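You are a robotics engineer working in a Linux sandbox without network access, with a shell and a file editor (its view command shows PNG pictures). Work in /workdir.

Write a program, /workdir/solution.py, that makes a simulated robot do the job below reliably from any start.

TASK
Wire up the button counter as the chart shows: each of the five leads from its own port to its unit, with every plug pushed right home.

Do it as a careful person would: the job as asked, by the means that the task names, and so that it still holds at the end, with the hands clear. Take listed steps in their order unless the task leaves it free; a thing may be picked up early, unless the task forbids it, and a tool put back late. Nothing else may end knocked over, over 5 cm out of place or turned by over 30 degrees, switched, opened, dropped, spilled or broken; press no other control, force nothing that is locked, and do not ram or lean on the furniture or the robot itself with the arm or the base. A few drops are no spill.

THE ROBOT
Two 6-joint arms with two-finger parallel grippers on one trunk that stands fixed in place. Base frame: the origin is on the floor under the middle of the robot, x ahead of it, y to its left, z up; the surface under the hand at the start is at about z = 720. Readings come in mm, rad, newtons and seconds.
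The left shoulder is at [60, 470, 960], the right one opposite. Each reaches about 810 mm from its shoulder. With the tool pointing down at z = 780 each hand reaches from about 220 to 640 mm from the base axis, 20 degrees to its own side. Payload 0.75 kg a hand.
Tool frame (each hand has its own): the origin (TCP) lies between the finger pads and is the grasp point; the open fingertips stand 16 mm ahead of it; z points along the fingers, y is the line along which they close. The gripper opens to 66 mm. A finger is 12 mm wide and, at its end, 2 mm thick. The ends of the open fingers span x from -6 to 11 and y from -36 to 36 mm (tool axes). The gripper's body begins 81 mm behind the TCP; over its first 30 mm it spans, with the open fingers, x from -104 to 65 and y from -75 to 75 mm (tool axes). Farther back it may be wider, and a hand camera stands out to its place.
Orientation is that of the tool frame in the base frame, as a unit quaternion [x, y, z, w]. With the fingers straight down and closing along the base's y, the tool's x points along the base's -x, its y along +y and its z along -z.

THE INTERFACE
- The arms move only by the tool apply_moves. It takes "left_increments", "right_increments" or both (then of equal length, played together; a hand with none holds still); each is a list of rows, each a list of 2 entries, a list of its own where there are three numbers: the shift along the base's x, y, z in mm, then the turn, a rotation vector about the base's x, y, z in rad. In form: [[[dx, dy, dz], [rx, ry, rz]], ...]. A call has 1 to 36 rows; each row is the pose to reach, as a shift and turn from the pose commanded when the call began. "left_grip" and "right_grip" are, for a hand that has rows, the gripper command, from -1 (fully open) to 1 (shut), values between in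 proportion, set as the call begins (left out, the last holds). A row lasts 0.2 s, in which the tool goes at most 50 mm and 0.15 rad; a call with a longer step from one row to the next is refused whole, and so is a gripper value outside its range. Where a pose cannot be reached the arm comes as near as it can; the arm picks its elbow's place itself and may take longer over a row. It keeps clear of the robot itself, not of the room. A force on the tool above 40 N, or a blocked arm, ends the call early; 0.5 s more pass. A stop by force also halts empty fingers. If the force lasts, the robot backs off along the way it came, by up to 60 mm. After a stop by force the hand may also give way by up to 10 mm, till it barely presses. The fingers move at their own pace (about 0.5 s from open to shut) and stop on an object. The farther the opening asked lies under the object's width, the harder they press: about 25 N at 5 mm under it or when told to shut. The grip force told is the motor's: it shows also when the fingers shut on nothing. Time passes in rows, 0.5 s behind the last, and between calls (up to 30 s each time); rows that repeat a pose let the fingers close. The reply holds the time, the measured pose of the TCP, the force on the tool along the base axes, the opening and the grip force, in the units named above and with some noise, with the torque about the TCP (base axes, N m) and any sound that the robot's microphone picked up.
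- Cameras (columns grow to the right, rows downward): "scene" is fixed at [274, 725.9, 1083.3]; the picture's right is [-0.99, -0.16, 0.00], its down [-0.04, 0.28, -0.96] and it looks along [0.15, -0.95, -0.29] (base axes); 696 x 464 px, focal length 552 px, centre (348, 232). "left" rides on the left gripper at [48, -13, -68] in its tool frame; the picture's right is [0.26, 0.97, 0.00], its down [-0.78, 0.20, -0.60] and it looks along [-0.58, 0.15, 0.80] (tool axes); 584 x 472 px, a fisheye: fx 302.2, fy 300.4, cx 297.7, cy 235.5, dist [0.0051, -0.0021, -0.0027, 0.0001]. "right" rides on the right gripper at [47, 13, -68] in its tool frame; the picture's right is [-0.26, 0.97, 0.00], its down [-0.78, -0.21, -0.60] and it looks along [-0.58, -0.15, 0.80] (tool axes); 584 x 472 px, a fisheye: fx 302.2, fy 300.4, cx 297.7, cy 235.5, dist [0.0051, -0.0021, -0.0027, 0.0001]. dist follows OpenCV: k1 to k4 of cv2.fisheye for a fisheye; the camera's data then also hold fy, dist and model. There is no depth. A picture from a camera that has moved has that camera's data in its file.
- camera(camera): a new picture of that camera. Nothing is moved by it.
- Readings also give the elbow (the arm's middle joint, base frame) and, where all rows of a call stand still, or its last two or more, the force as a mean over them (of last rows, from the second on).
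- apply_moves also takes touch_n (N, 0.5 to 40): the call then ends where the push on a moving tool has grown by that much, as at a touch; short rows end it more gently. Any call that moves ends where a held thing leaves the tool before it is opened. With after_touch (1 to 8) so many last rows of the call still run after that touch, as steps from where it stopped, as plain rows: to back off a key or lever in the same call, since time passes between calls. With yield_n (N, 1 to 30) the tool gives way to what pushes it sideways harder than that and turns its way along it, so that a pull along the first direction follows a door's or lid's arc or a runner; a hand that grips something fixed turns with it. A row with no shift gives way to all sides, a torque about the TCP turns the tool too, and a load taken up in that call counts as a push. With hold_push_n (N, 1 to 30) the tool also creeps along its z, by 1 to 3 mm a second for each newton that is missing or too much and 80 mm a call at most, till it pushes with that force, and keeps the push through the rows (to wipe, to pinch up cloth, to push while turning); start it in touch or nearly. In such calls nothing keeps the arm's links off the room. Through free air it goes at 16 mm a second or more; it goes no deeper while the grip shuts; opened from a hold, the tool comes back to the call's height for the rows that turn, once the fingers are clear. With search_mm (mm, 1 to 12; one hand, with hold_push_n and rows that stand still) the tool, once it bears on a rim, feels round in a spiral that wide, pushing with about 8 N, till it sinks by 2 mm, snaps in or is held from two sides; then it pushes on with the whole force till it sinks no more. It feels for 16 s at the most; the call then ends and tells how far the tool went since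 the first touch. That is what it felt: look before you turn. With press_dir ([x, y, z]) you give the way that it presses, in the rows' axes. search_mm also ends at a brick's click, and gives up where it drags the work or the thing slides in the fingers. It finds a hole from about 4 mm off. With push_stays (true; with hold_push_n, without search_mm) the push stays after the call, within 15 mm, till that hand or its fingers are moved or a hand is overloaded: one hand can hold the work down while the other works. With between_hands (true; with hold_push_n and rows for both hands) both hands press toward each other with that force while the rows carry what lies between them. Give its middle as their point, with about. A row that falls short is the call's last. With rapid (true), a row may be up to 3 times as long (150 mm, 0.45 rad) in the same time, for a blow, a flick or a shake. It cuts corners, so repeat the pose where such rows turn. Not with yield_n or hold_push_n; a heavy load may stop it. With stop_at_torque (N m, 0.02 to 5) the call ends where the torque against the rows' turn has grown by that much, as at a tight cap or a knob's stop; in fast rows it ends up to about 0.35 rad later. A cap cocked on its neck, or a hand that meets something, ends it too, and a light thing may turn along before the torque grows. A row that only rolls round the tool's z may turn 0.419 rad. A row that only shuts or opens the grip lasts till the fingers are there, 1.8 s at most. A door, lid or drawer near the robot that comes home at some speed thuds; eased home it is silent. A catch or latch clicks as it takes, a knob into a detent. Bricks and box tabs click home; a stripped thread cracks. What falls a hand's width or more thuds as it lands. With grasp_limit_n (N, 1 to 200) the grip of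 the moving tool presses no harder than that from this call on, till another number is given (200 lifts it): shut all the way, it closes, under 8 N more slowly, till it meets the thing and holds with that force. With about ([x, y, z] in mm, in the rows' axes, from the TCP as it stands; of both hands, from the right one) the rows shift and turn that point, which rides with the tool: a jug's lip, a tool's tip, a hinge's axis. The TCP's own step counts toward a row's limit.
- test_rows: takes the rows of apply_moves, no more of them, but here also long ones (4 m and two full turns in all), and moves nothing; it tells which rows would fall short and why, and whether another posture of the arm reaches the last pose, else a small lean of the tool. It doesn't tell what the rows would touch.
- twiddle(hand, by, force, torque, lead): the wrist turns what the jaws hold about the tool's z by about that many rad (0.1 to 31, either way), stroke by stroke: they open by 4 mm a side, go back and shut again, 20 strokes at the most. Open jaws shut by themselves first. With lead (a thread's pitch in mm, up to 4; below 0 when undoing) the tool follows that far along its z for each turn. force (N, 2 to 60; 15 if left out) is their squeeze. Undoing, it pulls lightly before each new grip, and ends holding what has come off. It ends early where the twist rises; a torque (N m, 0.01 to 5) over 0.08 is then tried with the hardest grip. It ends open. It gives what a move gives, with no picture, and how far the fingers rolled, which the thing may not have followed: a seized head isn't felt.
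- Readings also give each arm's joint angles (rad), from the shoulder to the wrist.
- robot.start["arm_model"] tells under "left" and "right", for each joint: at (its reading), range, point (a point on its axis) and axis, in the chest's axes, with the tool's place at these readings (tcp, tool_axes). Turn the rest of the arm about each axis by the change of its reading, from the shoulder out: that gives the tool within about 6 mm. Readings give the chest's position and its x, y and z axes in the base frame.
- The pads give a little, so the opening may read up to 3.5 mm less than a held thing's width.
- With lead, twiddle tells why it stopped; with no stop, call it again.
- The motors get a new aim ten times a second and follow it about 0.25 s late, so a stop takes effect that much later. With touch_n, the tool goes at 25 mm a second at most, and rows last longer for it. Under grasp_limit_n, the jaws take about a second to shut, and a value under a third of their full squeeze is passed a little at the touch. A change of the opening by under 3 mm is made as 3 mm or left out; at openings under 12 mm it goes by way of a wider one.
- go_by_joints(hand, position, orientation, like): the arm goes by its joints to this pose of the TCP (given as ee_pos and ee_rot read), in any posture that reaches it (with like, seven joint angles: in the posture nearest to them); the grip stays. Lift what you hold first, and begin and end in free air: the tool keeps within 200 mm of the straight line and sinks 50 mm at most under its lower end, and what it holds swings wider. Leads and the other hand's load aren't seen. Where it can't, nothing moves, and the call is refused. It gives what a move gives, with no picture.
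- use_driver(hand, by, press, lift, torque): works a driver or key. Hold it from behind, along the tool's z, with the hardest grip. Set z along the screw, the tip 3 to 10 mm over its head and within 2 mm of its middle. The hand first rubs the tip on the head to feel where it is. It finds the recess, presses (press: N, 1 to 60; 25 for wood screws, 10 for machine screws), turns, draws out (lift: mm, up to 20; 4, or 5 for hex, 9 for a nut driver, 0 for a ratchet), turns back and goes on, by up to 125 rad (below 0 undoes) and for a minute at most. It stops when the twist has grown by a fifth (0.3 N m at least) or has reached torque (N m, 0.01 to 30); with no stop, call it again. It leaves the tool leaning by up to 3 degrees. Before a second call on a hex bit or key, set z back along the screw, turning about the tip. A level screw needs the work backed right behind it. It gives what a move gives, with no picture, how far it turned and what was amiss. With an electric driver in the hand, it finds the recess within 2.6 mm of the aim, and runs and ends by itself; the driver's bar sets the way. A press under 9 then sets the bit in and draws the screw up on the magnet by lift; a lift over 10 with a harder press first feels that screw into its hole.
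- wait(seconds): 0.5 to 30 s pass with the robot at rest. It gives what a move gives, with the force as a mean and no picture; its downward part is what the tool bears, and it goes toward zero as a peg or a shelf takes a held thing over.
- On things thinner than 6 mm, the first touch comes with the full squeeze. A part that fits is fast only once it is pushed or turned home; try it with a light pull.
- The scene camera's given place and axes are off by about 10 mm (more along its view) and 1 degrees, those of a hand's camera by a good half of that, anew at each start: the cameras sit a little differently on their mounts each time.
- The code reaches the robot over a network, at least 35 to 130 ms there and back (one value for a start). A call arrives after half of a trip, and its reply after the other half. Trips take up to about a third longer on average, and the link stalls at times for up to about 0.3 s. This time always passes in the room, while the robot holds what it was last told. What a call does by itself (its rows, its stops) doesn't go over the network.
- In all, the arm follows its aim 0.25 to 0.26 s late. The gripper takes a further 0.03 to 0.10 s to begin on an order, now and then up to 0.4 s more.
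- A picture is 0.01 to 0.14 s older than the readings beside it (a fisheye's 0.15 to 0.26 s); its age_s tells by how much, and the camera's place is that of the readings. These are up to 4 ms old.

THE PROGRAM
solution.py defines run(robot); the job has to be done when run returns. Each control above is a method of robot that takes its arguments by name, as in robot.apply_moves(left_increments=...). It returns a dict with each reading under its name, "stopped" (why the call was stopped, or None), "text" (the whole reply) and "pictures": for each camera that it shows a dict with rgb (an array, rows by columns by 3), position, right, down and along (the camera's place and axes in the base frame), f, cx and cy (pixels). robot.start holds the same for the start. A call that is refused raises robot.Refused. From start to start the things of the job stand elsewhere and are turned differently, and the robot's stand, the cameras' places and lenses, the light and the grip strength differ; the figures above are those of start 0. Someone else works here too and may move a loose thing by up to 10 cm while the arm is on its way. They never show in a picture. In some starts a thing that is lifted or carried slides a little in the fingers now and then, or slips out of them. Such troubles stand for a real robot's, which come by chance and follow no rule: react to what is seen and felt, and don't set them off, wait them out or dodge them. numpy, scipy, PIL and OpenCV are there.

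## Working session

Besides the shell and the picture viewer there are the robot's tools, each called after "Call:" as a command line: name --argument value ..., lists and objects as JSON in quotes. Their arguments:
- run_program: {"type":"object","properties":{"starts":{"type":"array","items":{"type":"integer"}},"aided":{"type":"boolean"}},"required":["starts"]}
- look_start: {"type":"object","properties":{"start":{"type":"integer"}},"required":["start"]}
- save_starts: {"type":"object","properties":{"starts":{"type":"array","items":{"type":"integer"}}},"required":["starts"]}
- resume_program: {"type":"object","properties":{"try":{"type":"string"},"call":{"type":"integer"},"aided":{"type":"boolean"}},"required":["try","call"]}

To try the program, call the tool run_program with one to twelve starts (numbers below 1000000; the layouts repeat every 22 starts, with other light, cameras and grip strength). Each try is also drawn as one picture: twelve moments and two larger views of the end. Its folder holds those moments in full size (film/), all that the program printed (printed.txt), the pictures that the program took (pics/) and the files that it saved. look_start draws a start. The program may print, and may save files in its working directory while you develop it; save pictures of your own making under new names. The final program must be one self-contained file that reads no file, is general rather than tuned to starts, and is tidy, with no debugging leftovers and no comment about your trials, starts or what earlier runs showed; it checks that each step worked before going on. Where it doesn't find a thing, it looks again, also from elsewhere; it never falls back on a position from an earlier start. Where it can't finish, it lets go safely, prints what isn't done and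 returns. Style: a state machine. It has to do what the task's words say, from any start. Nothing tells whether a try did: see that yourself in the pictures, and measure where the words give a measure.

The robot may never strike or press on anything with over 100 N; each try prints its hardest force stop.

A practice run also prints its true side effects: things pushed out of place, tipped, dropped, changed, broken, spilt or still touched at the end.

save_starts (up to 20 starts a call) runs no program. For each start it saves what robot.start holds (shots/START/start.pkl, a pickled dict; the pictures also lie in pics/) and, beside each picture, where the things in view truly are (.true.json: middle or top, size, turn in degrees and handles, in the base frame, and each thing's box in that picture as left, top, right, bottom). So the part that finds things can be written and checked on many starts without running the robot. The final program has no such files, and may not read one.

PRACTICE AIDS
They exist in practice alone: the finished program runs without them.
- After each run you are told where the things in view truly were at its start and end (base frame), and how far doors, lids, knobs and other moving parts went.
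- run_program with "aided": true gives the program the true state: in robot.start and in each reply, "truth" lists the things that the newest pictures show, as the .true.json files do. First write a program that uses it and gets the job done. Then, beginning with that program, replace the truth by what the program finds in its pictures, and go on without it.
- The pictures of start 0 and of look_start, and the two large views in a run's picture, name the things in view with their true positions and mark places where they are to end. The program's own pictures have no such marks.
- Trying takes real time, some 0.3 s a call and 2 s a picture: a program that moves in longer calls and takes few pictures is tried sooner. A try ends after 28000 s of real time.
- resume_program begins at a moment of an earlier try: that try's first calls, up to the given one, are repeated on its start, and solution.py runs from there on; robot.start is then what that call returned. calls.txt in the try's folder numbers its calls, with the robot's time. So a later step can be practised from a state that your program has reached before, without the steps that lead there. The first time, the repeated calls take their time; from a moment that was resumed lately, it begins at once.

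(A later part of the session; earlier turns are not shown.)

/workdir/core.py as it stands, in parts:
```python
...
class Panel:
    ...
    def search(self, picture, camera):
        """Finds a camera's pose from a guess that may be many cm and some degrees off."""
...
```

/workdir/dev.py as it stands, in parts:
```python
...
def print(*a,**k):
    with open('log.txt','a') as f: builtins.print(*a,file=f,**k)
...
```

```bash
cd /workdir && cut -c1-150 runs/023_start3/log.txt | grep -v -E 'inspect  ->|-> inspect' | awk '/choose   -> grasp green/{f=1} /choose   -> grasp (red|blu|bla|yel)/{f=0} f{print}' | head -90
```

```text
  92 choose   -> grasp green [-110, -449, -40, -84, 0, -4] 1.96 right (15, 18, 0, 0, 0.7) label printer [-0.2, -0.8, -1.0, -0.7, -0.2]
      shut 16.0 27.8
  92 grasp    -> present w 16.0/27 err [-0.8  0.3 -0.2 -0.8 -0.5] roll 0 pads [-17.8   0.   -0.2]
      held share 0.93 moved [ 0.5  0.2 -0.2 -0.1 -0.2  0. ]
 100 present  -> enter w 16.0/27 err [-0.2  0.3 -0.2 -0.8 -0.4] roll 0 pads [-18.2  -0.3  -0. ]
      F 4s [1.9 0.1 0.4] err [0.1 0.  0.  0.  0.2] [-8.4 -0.5 -0.3]  
      F 7s [ 3.3 -0.1  0.4] err [-0.5 -0.3 -0.1 -0.9 -0.2] [-14.2  -0.3   0.2]  
      F 8s [ 3.8 -0.1  0.3] err [-0.  -0.1 -0.2 -0.3  0. ] [-15.9  -1.2   0.4]  
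      call 110 miss 2.9 [ -21.  -268.    14.5] [-11.6  -0.3  -3.6] snap  
      F 11w [7.7 0.3 0.5] err [-0.1  0.4 -0.2 -0.5 -0.4] [-11.6  -0.3  -3.6] snap 
 102 enter    -> push 
      F 10w [8.7 0.2 0.5] err [-0.1  0.3 -0.  -0.4 -1.1] [-13.6  -0.9   0.9]  
 110 push     -> release 
      gap label printer -0.0 true [ 0.2 -0.1 -0.5  0.  -1. ]
 111 release  -> survey 
 116 survey   -> choose blu(-122,-128,-89) blu(-124,247,89) red(-221,368,94) red(-168,-163,-74) bla(-253,163,92)! bla(-223,-442,94)! gre(-174,102,87)
 120 choose   -> grasp green [-174, 118, -40, 88, 0, -1] 1.99 right (15, 18, 0, 0, 0.7) PRINT [0.0, 0.0, -0.4, -0.5, 0.4]
      shut 16.0 28.0
 120 grasp    -> present w 16.0/28 err [-0.9  0.2 -0.3 -0.3  0.1] roll 0 pads [-16.    0.    0.2]
      held share 0.91 moved [ 0.6  0.2 -0.6 -0.2  0.7 -0. ]
 129 present  -> enter w 16.0/27 err [-0.2  0.7 -0.4 -1.1  0.5] roll 0 pads [-16.6  -0.3   0.6]
      F 4s [ 1.6 -0.2  0.6] err [-0.2  0.8  0.3 -1.  -0.7] [-9.6 -4.3  0. ]  
      F 7s [ 3.1 -0.   0.4] err [-0.7  0.9 -0.1 -0.9 -0. ] [-9.7 -2.6  1.7]  
      F 8s [3.9 0.1 0.4] err [ 0.1  0.3 -0.  -0.5  0.2] [-15.8  -6.4   1.3]  
      F 11w [6.6 0.4 0.5] err [-0.2  0.4  0.  -0.2  0.1] [-15.1  -4.9  -2.3]  
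 131 enter    -> push 
      call 146 miss 1.3 [-18.7 -39.8  15.2] [-13.6  -4.1  -1.5] snap  
      F 10w [8.8 0.4 0.4] err [-0.   0.5 -0.1 -0.2 -0. ] [-13.6  -4.1  -1.5] snap 
      F 10w [9.  0.6 0.3] err [ 0.2  0.7  0.  -0.2 -0.6] [-19.   -5.8  -0.5]  
 145 push     -> release 
      gap PRINT -0.2 true [ 0.2  0.  -0.5  0.  -1. ]
 147 release  -> survey 
 152 survey   -> choose blu(-122,-128,-89) blu(-124,247,89) red(-221,368,94) red(-168,-163,-74) bla(-253,163,92)! bla(-223,-442,94)!
```

```bash
cd /workdir && cat > brief.py <<'E'
"""one line per grasp of a run"""
import sys,re
for d in sys.argv[1:]:
    print('==',d); line=''
    for l in open(d+'/log.txt'):
        l=l.rstrip(); w=l.split()
        if not w: continue
        if 'choose   -> grasp' in l:
            if line: print(line)
            m=re.match(r'\s*(\d+) choose\s+-> grasp (\w+) \[(-?\d+), (-?\d+), (-?\d+), (-?\d+).*?\] \S+ (\w)\w+ \((.*?)\) (.*?) \[',l)
            line='%4s %s(%s,%s,%s) %s(%s)>%s:'%(m[1],m[2][:3],m[3],m[4],m[6],m[7],m[8].replace(' ','').replace(',0,0,0.7',''),m[9][:7])
        elif w[0]=='shut': line+=' w'+w[1]
        elif w[0]=='F': line+=' %s:%.0f%s'%(w[1][:-1],float(re.search(r'\[\s*(\S+)',l)[1]),'*' if 'snap' in l else '!' if 'blocked' in l or 'force' in l else '')
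        elif w[0]=='gap': m=re.search(r'(\S+) true \[\s*(\S+)',l); line+=' gap%s/%s'%(m[1],m[2])
        elif w[0]=='held': line+=' h'+w[2][1:]
        elif w[0]=='call' and ('stopped' in l or 'reach' in l or 'meet' in l or 'short' in l): line+=' <%s %s>'%(w[1],'force' if 'force on' in l else 'blocked' if 'blocked' in l else 'reach')
        elif len(w)>3 and w[2]=='->':
            if w[1] in('set_down','recover','reseat'): line+=' '+w[1].upper()
            elif (w[1],w[3])==('enter','present'): line+=' MISS'
            elif (w[1],w[3])==('grasp','choose'): line+=' FAIL'
            elif (w[1],w[3])==('inspect','survey'): line+=' LOST'
            elif (w[1],w[3])==('choose','survey'): line+=' BLIND'
            elif (w[1],w[3])==('choose','check'): print(line); line='     check'
        elif w[0] in('END','Traceback') or 'Error' in l: print(line); line=l
    print(line)
E
python3 brief.py runs/023_*
```

```text
== runs/023_start17
  35 yel(-75,-222,-96) r(15,11)>start k: w11.9 h.89 4:1 7:4 8:8 10:10 10:12 10:14* 10:14 gap-0.2/-0.3
  74 yel(-75,90,52) r(15,26)>START: w11.9 h.76 4:1 7:1 8:1 MISS h.74 4:2 7:5 10:10 10:11 13:15* 13:16 gap-0.3/-0.3
 116 blu(-116,273,90) l(15,18)>light g: w11.9 h.85 4:3 7:4 10:9 10:10 13:12 13:14* 13:14 gap0.4/-0.3
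 149 gre(-124,-448,-90) r(15,11)>label p: w16.0 h.83 4:2 7:3 8:4 11:6 10:6 13:7 16:9* 16:10 gap-0.3/0.2
 186 gre(-128,94,88) r(15,26)>PRINT: w16.0 h.80 4:2 7:3 8:3 11:5 10:5 13:5 16:7 16:9* 16:10 gap-0.9/0.2 LOST
 227 blu(-152,-106,-91) r(26,4,0,0,5.2)>None: w12.1 SET_DOWN
 244 blu(-220,56,-65) l(15,11)>GATE: w11.9 h.83 4:2 7:4 8:8 10:9 13:12 13:14* 13:14 gap-0.1/-0.3
 275 red(-177,252,88) l(15,11)>bowl fe: w11.9 h.91 4:3 7:9 10:18 10:24 10:31* 10:31 gap-0.4/-0.3
 307 red(-214,-100,-90) r(15,18)>FEEDER: w11.9 h.89 4:3 7:10 10:18 10:21 10:24 10:28 10:31* 10:32 gap0.0/-0.3
 339 bla(-241,-346,-88) r(15,11,-10,0,0.7)>battery: w12.1 h.67 4:2 7:4 8:7 10:11* 10:11 gap-0.4/-0.3
 371 bla(-266,142,98) r(15,26,10,0,0.7)>POWER: w12.2 h.63 4:2 7:3 8:5 10:7 10:10* 10:10 gap0.5/-0.3
     check gap0.1/-0.3 gap0.3/0.2 gap0.2/-0.3 gap0.1/-0.3 gap-1.0/0.2 gap-0.1/-0.3 gap0.1/-0.3 gap-0.0/-0.3 gap-0.1/-0.3 gap-0.4/-0.3
END calls 418 cpu 43 wall 847 grasps 11 missing []
== runs/023_start3
  35 yel(-48,0,90) r(15,18,-10,0,0.7)>START: w12.0 h.78 4:1 7:4 8:10 10:14* 10:14 gap-0.1/-0.3
  63 yel(-78,-342,-54) r(15,18)>start k: w12.0 h.85 4:2 7:6 10:11 10:14* 10:15 gap-0.1/-0.3
  92 gre(-110,-449,-84) r(15,18)>label p: w16.0 h.93 4:2 7:3 8:4 11:8* 10:9 gap-0.0/0.2
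 120 gre(-174,118,88) r(15,18)>PRINT: w16.0 h.91 4:2 7:3 8:4 11:7 10:9* 10:9 gap-0.2/0.2
 155 blu(-128,255,90) l(15,18)>light g: w12.0 h.76 4:3 7:7 10:12 10:13 13:15 13:17* 13:17 gap-0.1/-0.3
 192 blu(-141,-95,-66) r(26,18)>None: w12.0 SET_DOWN
 208 blu(-109,-15,-38) r(15,26)>GATE: w12.0 h.78 4:1 7:3 8:9 10:14* 10:15 gap-0.4/-0.3
 241 red(-224,378,95) l(15,18)>bowl fe: w12.0 h.80 4:4 7:7 10:15 10:21 10:25 10:29 10:32* 10:34 gap-0.3/-0.3
 275 red(-175,-123,-79) r(15,4,0,0,5.2)>None: w12.0 SET_DOWN <290 blocked> LOST
 294 red(-137,-16,-36) r(20,4,0,0,5.2)>None: w12.2 <302 reach> SET_DOWN RECOVER
 310 red(-193,-56,-64) r(15,26)>FEEDER: w12.0 h.76 4:2 7:8 10:17 10:24 10:30* 10:31 gap-0.5/-0.3
 346 bla(-224,-468,-88) r(15,18)>battery: w12.0 h.67 4:3 7:4 8:7 10:10* 10:10 gap0.1/-0.3
 378 bla(-257,143,94) r(15,26)>POWER: w12.0 h.63 4:2 7:4 8:9* 10:10 gap-0.1/-0.3
     check gapNone/-0.3 w12.0 RESEAT 10:12 13:12 16:12 19:13 22:14 25:16 gapNone/-0.3
     check gap0.8/1.2 gap0.1/-0.3 gap0.0/-0.3 gap1.0/1.2 gap0.2/-0.3 gap-0.7/-0.3 gap-0.9/-0.3 gap0.1/-0.3 gap-0.3/-0.3
END calls 439 cpu 47 wall 868 grasps 13 missing []
```

```bash
cd /workdir && ls && cat build.sh && wc -l src/*.py && cat src/a_geometry.py src/b_board.py
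```

```text
__pycache__
ba.py
boxes.py
brief.py
build.sh
core.py
dev.py
devrun.py
devsol.py
exp.py
ffit.py
ffit2.py
font.py
fr.py
fr2.py
geo.py
kfit.py
kin.py
lagfit.py
lay.py
mont.py
ortho.py
ortho2.py
ortho3.py
ov.py
pfit.py
pics
pv.py
reach.py
reg.py
rs.py
runs
sfm.py
shots
solution.py
src
start0
state.py
stiff.py
tfind.py
thold.py
tlag.py
tmp
tplan.py
#!/bin/bash
cd /workdir; cat src/*.py > core.py
  119 src/a_geometry.py
  154 src/b_board.py
  317 src/c_arm.py
  244 src/d_plugs.py
  174 src/e_plan.py
  366 src/f_job.py
 1374 total
from itertools import product
from typing import NamedTuple

import cv2
import numpy as np
from scipy.spatial.transform import Rotation

# ---------------------------------------------------------------- geometry
# Lengths are in mm. A pose is a 4 x 4 matrix.

UP = np.array([0.0, 0.0, 1.0])


def pose_of(rotation=np.eye(3), position=(0, 0, 0)):
    pose = np.eye(4)
    pose[:3, :3], pose[:3, 3] = rotation, position
    return pose


def shift(x=0.0, y=0.0, z=0.0):
    return pose_of(position=(x, y, z))


def turn(yaw=0.0, pitch=0.0, roll=0.0):
    """A turn about z, then y, then x, in degrees."""
    return pose_of(Rotation.from_euler("ZYX", [yaw, pitch, roll], degrees=True).as_matrix())


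def inv(pose):
    return pose_of(pose[:3, :3].T, -pose[:3, :3].T @ pose[:3, 3])


def apply(pose, points):
    return np.asarray(points, float) @ pose[:3, :3].T + pose[:3, 3]


def twist(step):
    """The pose that a shift and a rotation vector (six numbers) stand for."""
    return pose_of(cv2.Rodrigues(np.array(step[3:6], float))[0], step[:3])


def untwist(pose):
    return np.r_[pose[:3, 3], Rotation.from_matrix(pose[:3, :3]).as_rotvec()]


def unit(vectors):
    return vectors / (np.linalg.norm(vectors, axis=-1, keepdims=True) + 1e-12)


def heading(pose):
    """The direction of a pose's x axis on the table, in degrees."""
    return np.degrees(np.arctan2(pose[1, 0], pose[0, 0]))


def solve(residuals, start, spread, soft=1.0, rounds=6):
    """Robust Gauss-Newton fit of parameters that are expected within `spread` of zero.

    `residuals` gives one row for each measurement, in units of its noise.
    Returns the parameters, their covariance and the size of each row's misfit.
    """
    x, spread = np.array(start, float), np.asarray(spread, float)
    for _ in range(rounds):
        r = residuals(x)
        r = r.reshape(len(r), -1)
        weight = np.repeat(1 / (1 + (r ** 2).sum(1) / soft ** 2), r.shape[1])
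        jac = np.array([(residuals(x + 1e-3 * step).ravel() - r.ravel()) * 1e3 for step in np.diag(spread)])
        normal = (jac * weight) @ jac.T + np.eye(len(x))
        x -= spread * np.linalg.solve(normal, (jac * weight) @ r.ravel() + x / spread)
    r = residuals(x)
    return x, np.linalg.inv(normal) * np.outer(spread, spread), np.linalg.norm(r.reshape(len(r), -1), axis=1)


class Picture:
    """A hand camera's picture with its fisheye lens. Points are given in the camera's own frame."""

    def __init__(self, data):
        self.rgb = data["rgb"].astype(np.float32)
        self.grey, self.tints = self.rgb.mean(2), {}
        self.focal = np.array([data["f"], data["fy"]])
        self.centre = np.array([data["cx"], data["cy"]])
        self.dist = np.r_[np.asarray(data["dist"])[::-1], 1.0]
        axes = Rotation.from_matrix(np.array([data["right"], data["down"], data["along"]]).T)
        self.read_pose = pose_of(axes.as_matrix(), data["position"])

    def project(self, points):
        radius = np.hypot(points[..., 0], points[..., 1]) + 1e-9
        angle = np.arctan2(radius, points[..., 2])
        bent = np.where(angle < 1.3, np.polyval(self.dist, angle ** 2), 2.0) * angle
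        return points[..., :2] * (bent / radius)[..., None] * self.focal + self.centre

    def rays(self, pixels):
        flat = (np.asarray(pixels, float) - self.centre) / self.focal
        bent = np.linalg.norm(flat, axis=-1, keepdims=True) + 1e-9
        angle = bent
        for _ in range(4):
            angle = bent / np.polyval(self.dist, angle ** 2)
        return np.concatenate([flat * np.sin(angle) / bent, np.cos(angle)], -1)

    def shows(self, pixels, margin=4):
        """Which pixels lie inside both the frame and the lens's circle."""
        size = np.array(self.grey.shape[::-1])
        inside = np.all((pixels >= margin) & (pixels < size - margin), -1)
        return inside & (np.linalg.norm(pixels - self.centre, axis=-1) < 1.04 * self.focal[0] - margin)

    def sample(self, pixels, image=None):
        pixels = np.ascontiguousarray(pixels, np.float32)
        return cv2.remap(self.grey if image is None else image, pixels, None, cv2.INTER_LINEAR,
                         borderMode=cv2.BORDER_REPLICATE)


def summit(values):
    """The place of an array's highest value, to a fraction of a cell, and that value."""
    index = np.unravel_index(np.argmax(values), values.shape)
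    place = np.array(index, float)
    for axis, i in enumerate(index):
        if 0 < i < values.shape[axis] - 1:
            a, b, c = (values[index[:axis] + (i + k,) + index[axis + 1:]] for k in (-1, 0, 1))
            place[axis] += 0.5 * (a - c) / min(a - 2 * b + c, -1e-9)
    return place, float(values[index])


# ---------------------------------------------------------------- the board
# Board frame: the origin is the mouth of the POWER port, x runs into the units' common
# front plane, y to the left and z up.

PORT_HEIGHT = 45.5

# Strokes of the capitals printed on the units: advance and polylines, in percent of their height.
GLYPHS = {
    "A": (105, [[14, 6, 52, 94, 91, 6], [30, 33, 75, 33]]),
    "B": (105, [[20, 8, 20, 92, 65, 92, 80, 84, 82, 66, 62, 52, 20, 52], [62, 52, 84, 42, 88, 26, 80, 13, 62, 8, 20, 8]]),
    "C": (105, [[88, 72, 76, 88, 55, 93, 32, 87, 19, 68, 16, 50, 19, 32, 32, 13, 55, 7, 77, 13, 89, 30]]),
    "D": (105, [[20, 8, 20, 92, 52, 92, 76, 83, 88, 62, 88, 38, 76, 17, 52, 8, 20, 8]]),
    "E": (97, [[81, 92, 20, 92, 20, 8, 83, 8], [20, 51, 76, 51]]),
    "F": (89, [[75, 92, 20, 92, 20, 8], [20, 48, 73, 48]]),
    "G": (113, [[90, 74, 78, 88, 56, 93, 32, 87, 19, 68, 16, 50, 19, 32, 33, 13, 58, 7, 80, 12, 94, 22, 94, 44, 64, 44]]),
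    "I": (42, [[21, 8, 21, 92]]),
    "L": (89, [[20, 92, 20, 8, 76, 8]]),
    "N": (105, [[19, 8, 19, 92, 27, 92, 78, 8, 86, 8, 86, 92]]),
    "O": (113, [[56, 93, 32, 87, 19, 68, 16, 50, 19, 32, 32, 13, 56, 7, 81, 13, 94, 32, 97, 50, 94, 68, 81, 87, 56, 93]]),
    "P": (97, [[20, 8, 20, 92, 60, 92, 77, 85, 82, 68, 77, 51, 60, 43, 20, 43]]),
    "R": (105, [[20, 8, 20, 92, 65, 92, 82, 85, 87, 70, 82, 54, 65, 46, 20, 46], [62, 46, 88, 8]]),
    "S": (97, [[78, 77, 68, 90, 48, 94, 27, 89, 18, 74, 26, 60, 48, 52, 72, 43, 81, 28, 72, 12, 48, 7, 25, 11, 15, 25]]),
    "T": (89, [[10, 92, 79, 92], [44, 92, 44, 8]]),
    "U": (105, [[19, 92, 19, 36, 26, 15, 52, 7, 79, 15, 86, 36, 86, 92]]),
    "W": (137, [[12, 92, 37, 8, 69, 92, 100, 8, 125, 92]]),
    "Y": (97, [[14, 92, 48, 44, 83, 92], [48, 44, 48, 8]]),
    " ": (40, []),
}
KERNING = {"AT": -11, "TA": -11, "TO": -3, "RY": -5}

# The print: text, middle (y, z), height of the letters, and +1 for light ink or -1 for dark.
WORDS = [
    ("IN", 344.9, 17.6, 8.5, 1), ("FEEDER", 344.8, -22.7, 9.63, 1),
    ("OUT", 195.1, 17.65, 8.49, 1), ("GATE", 195.1, -22.7, 9.39, 1),
    ("GATE", 80.0, 17.7, 8.52, -1), ("FEEDER", 40.0, 17.65, 5.6, -1), ("POWER", 0.0, 17.65, 5.95, -1),
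    ("PRINT", -39.9, 17.7, 7.54, -1), ("START", -80.0, 17.65, 6.98, -1), ("BUTTON COUNTER", 0.1, -22.75, 9.39, -1),
    ("OUT", -168.1, 17.65, 8.49, -1), ("START", -168.2, -22.75, 9.38, -1),
    ("USB", -268.1, 17.65, 8.49, 1), ("LABELS", -268.1, -22.7, 9.36, 1),
    ("OUT", -374.9, 17.65, 8.47, 1), ("BATTERY", -374.9, -22.7, 8.44, 1),
]

# What the hand has to keep clear of: the range in x and y and the top of the board, the units,
# the things that stand on them, the chart, and the sieve and spools beside the board.
OBSTACLES = np.array([
    [-9, 200, -420, 415, -33], [0, 200, -408, 400, 32], [25, 200, -310, -140, 65], [25, 200, 150, 400, 90],
    [8, 200, 285, 403, 90], [135, 300, -200, 200, 300], [-300, 0, 430, 600, -10], [-300, 100, 580, 900, 100],
])


class Panel:
    """The print on the units' fronts, by which a camera finds where it is."""

    CELL, LEFT, TOP = 0.125, 440.0, 50.0

    def __init__(self):
        self.ink = np.zeros((800, 7200), np.float32)
        self.words, self.letters = [], []
        for text, y, z, height, sign in WORDS:
            scale = height / 100
            advances = [GLYPHS[c][0] + KERNING.get(text[i:i + 2], 0) for i, c in enumerate(text)]
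            left = y + sum(advances) * scale / 2
            self.words.append((y, z, left - y + 0.5, height / 2 + 2))
            for letter, advance in zip(text, advances):
                width, strokes = GLYPHS[letter]
                for stroke in strokes:
                    self._draw(np.c_[left - np.array(stroke[::2]) * scale, z + (np.array(stroke[1::2]) - 50) * scale],
                               0.19 * height, sign)
                if strokes:
                    self.letters.append((left - width * scale / 2, z, max(width, 90) * scale / 2, height / 2 + 1.2))
                left -= advance * scale

    def _draw(self, line, thickness, sign):
        cells = np.round(([self.LEFT, self.TOP] - line) / self.CELL * 16).astype(np.int32)
        cv2.polylines(self.ink, [cells], False, sign, int(round(thickness / self.CELL)), shift=4)

    def _template(self, ys, zs, blur):
        """The print at these places, blurred by so many mm along y and z."""
        columns, rows = (self.LEFT - ys) / self.CELL, (self.TOP - zs) / self.CELL
        c0, r0 = int(columns[0]) - 40, int(rows[0]) - 40
        patch = self.ink[r0:int(rows[-1]) + 42, c0:int(columns[-1]) + 42]
        patch = cv2.GaussianBlur(patch, (0, 0), blur[0] / self.CELL, sigmaY=blur[1] / self.CELL)
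        return cv2.remap(patch, *np.meshgrid(np.float32(columns - c0), np.float32(rows - r0)), cv2.INTER_LINEAR)

    def _likeness(self, picture, view, mark, reach, cell):
        """How well a mark matches the picture at each shift within reach; None where it can't be seen."""
        y, z, half_width, half_height = mark
        probe = picture.project(apply(view, [[0, y, z], [0, y + 1, z], [0, y, z + 1]]))
        across, upward = probe[1] - probe[0], probe[2] - probe[0]
        area = abs(across[0] * upward[1] - across[1] * upward[0]) + 1e-9
        grain = np.array([np.linalg.norm(upward), np.linalg.norm(across)]) / area
        if not picture.shows(probe[0], 8) or grain.max() > 1.7:
            return None
        n = int(np.ceil(reach / cell))
        ny, nz = int(half_width / cell) + n, int(half_height / cell) + n
        ys, zs = y - cell * np.arange(-ny, ny + 1), z - cell * np.arange(-nz, nz + 1)
        plane = np.stack(np.broadcast_arrays(0.0, ys[None, :], zs[:, None]), -1)
        seen = picture.sample(picture.project(apply(view, plane)))
        template = self._template(ys[n:-n], zs[n:-n], np.maximum(0.8 * grain, 0.5 * cell))
        return cv2.matchTemplate(seen, template, cv2.TM_CCOEFF_NORMED)

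    def _match(self, picture, camera, marks, reach, cell, least):
        """The marks that are found within reach of where they are expected: board points and pixels."""
        view, points, places = inv(camera), [], []
        for mark in marks:
            likeness = self._likeness(picture, view, mark, reach, cell)
            if likeness is None:
                continue
            place, score = summit(likeness)
            n = len(likeness) // 2
            if score > least and np.abs(place - n).max() < n:
                points.append([0, mark[0], mark[1]])
                places.append([0, mark[0] - (place[1] - n) * cell, mark[1] - (place[0] - n) * cell])
        points, places = np.reshape(points, (-1, 3)), np.reshape(places, (-1, 3))
        return points, picture.project(apply(view, places))

    def vote(self, picture, camera, reach):
        """Slides the camera along the fronts to where most words agree. Returns their support and its pose."""
        view = inv(camera)
        maps = [self._likeness(picture, view, word, reach, 1.0) for word in self.words]
        maps = [cv2.dilate(np.maximum(m - 0.4, 0), np.ones((5, 7))) * word[2] ** 0.5
                for m, word in zip(maps, self.words) if m is not None]
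        if not maps:
            return 0.0, camera
        total = cv2.GaussianBlur(sum(maps), (0, 0), 1.5)
        place, support = summit(total)
        down, right = place - len(total) // 2
        return support, shift(0, right, down) @ camera

    def register(self, picture, camera, spread, stages):
        """Refines a camera's pose in the board frame. Returns it with the letters that bear it out.

        `spread` is how far off the pose may be (mm, rad); each stage names marks and how far to seek them.
        """
        step, points, pixels = np.zeros(6), np.zeros((0, 3)), np.zeros((0, 2))
        for marks, reach in stages:
            points, pixels = self._match(picture, camera @ twist(step), marks, reach, 0.25 + reach / 20, 0.72)
            if not len(points):
                continue
            for noise in (0.25 * reach + 1, 0.3):
                step, _, misfit = solve(
                    lambda x: (picture.project(apply(inv(camera @ twist(x)), points)) - pixels) / noise,
                    step, np.repeat(spread, 3), soft=2.0, rounds=4)
            points, pixels = points[misfit < 4], pixels[misfit < 4]
        return camera @ twist(step), points, pixels

    def search(self, picture, camera):
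        """Finds a camera's pose from a guess that may be many cm and some degrees off."""
        guesses = [shift(x, *camera[1:3, 3]) @ turn(yaw) @ pose_of(camera[:3, :3])
                   for x in np.minimum(camera[0, 3] + np.arange(-80, 81, 16), -60) for yaw in (-12, -6, 0, 6, 12)]
        votes = sorted((self.vote(picture, guess, 45) for guess in guesses), key=lambda v: -v[0])
        stages = [(self.words, 8), (self.words, 8), (self.letters, 3), (self.letters, 1.5)]
        return max((self.register(picture, v[1], (25, 0.1), stages) for v in votes[:4]), key=lambda f: len(f[1]))
```

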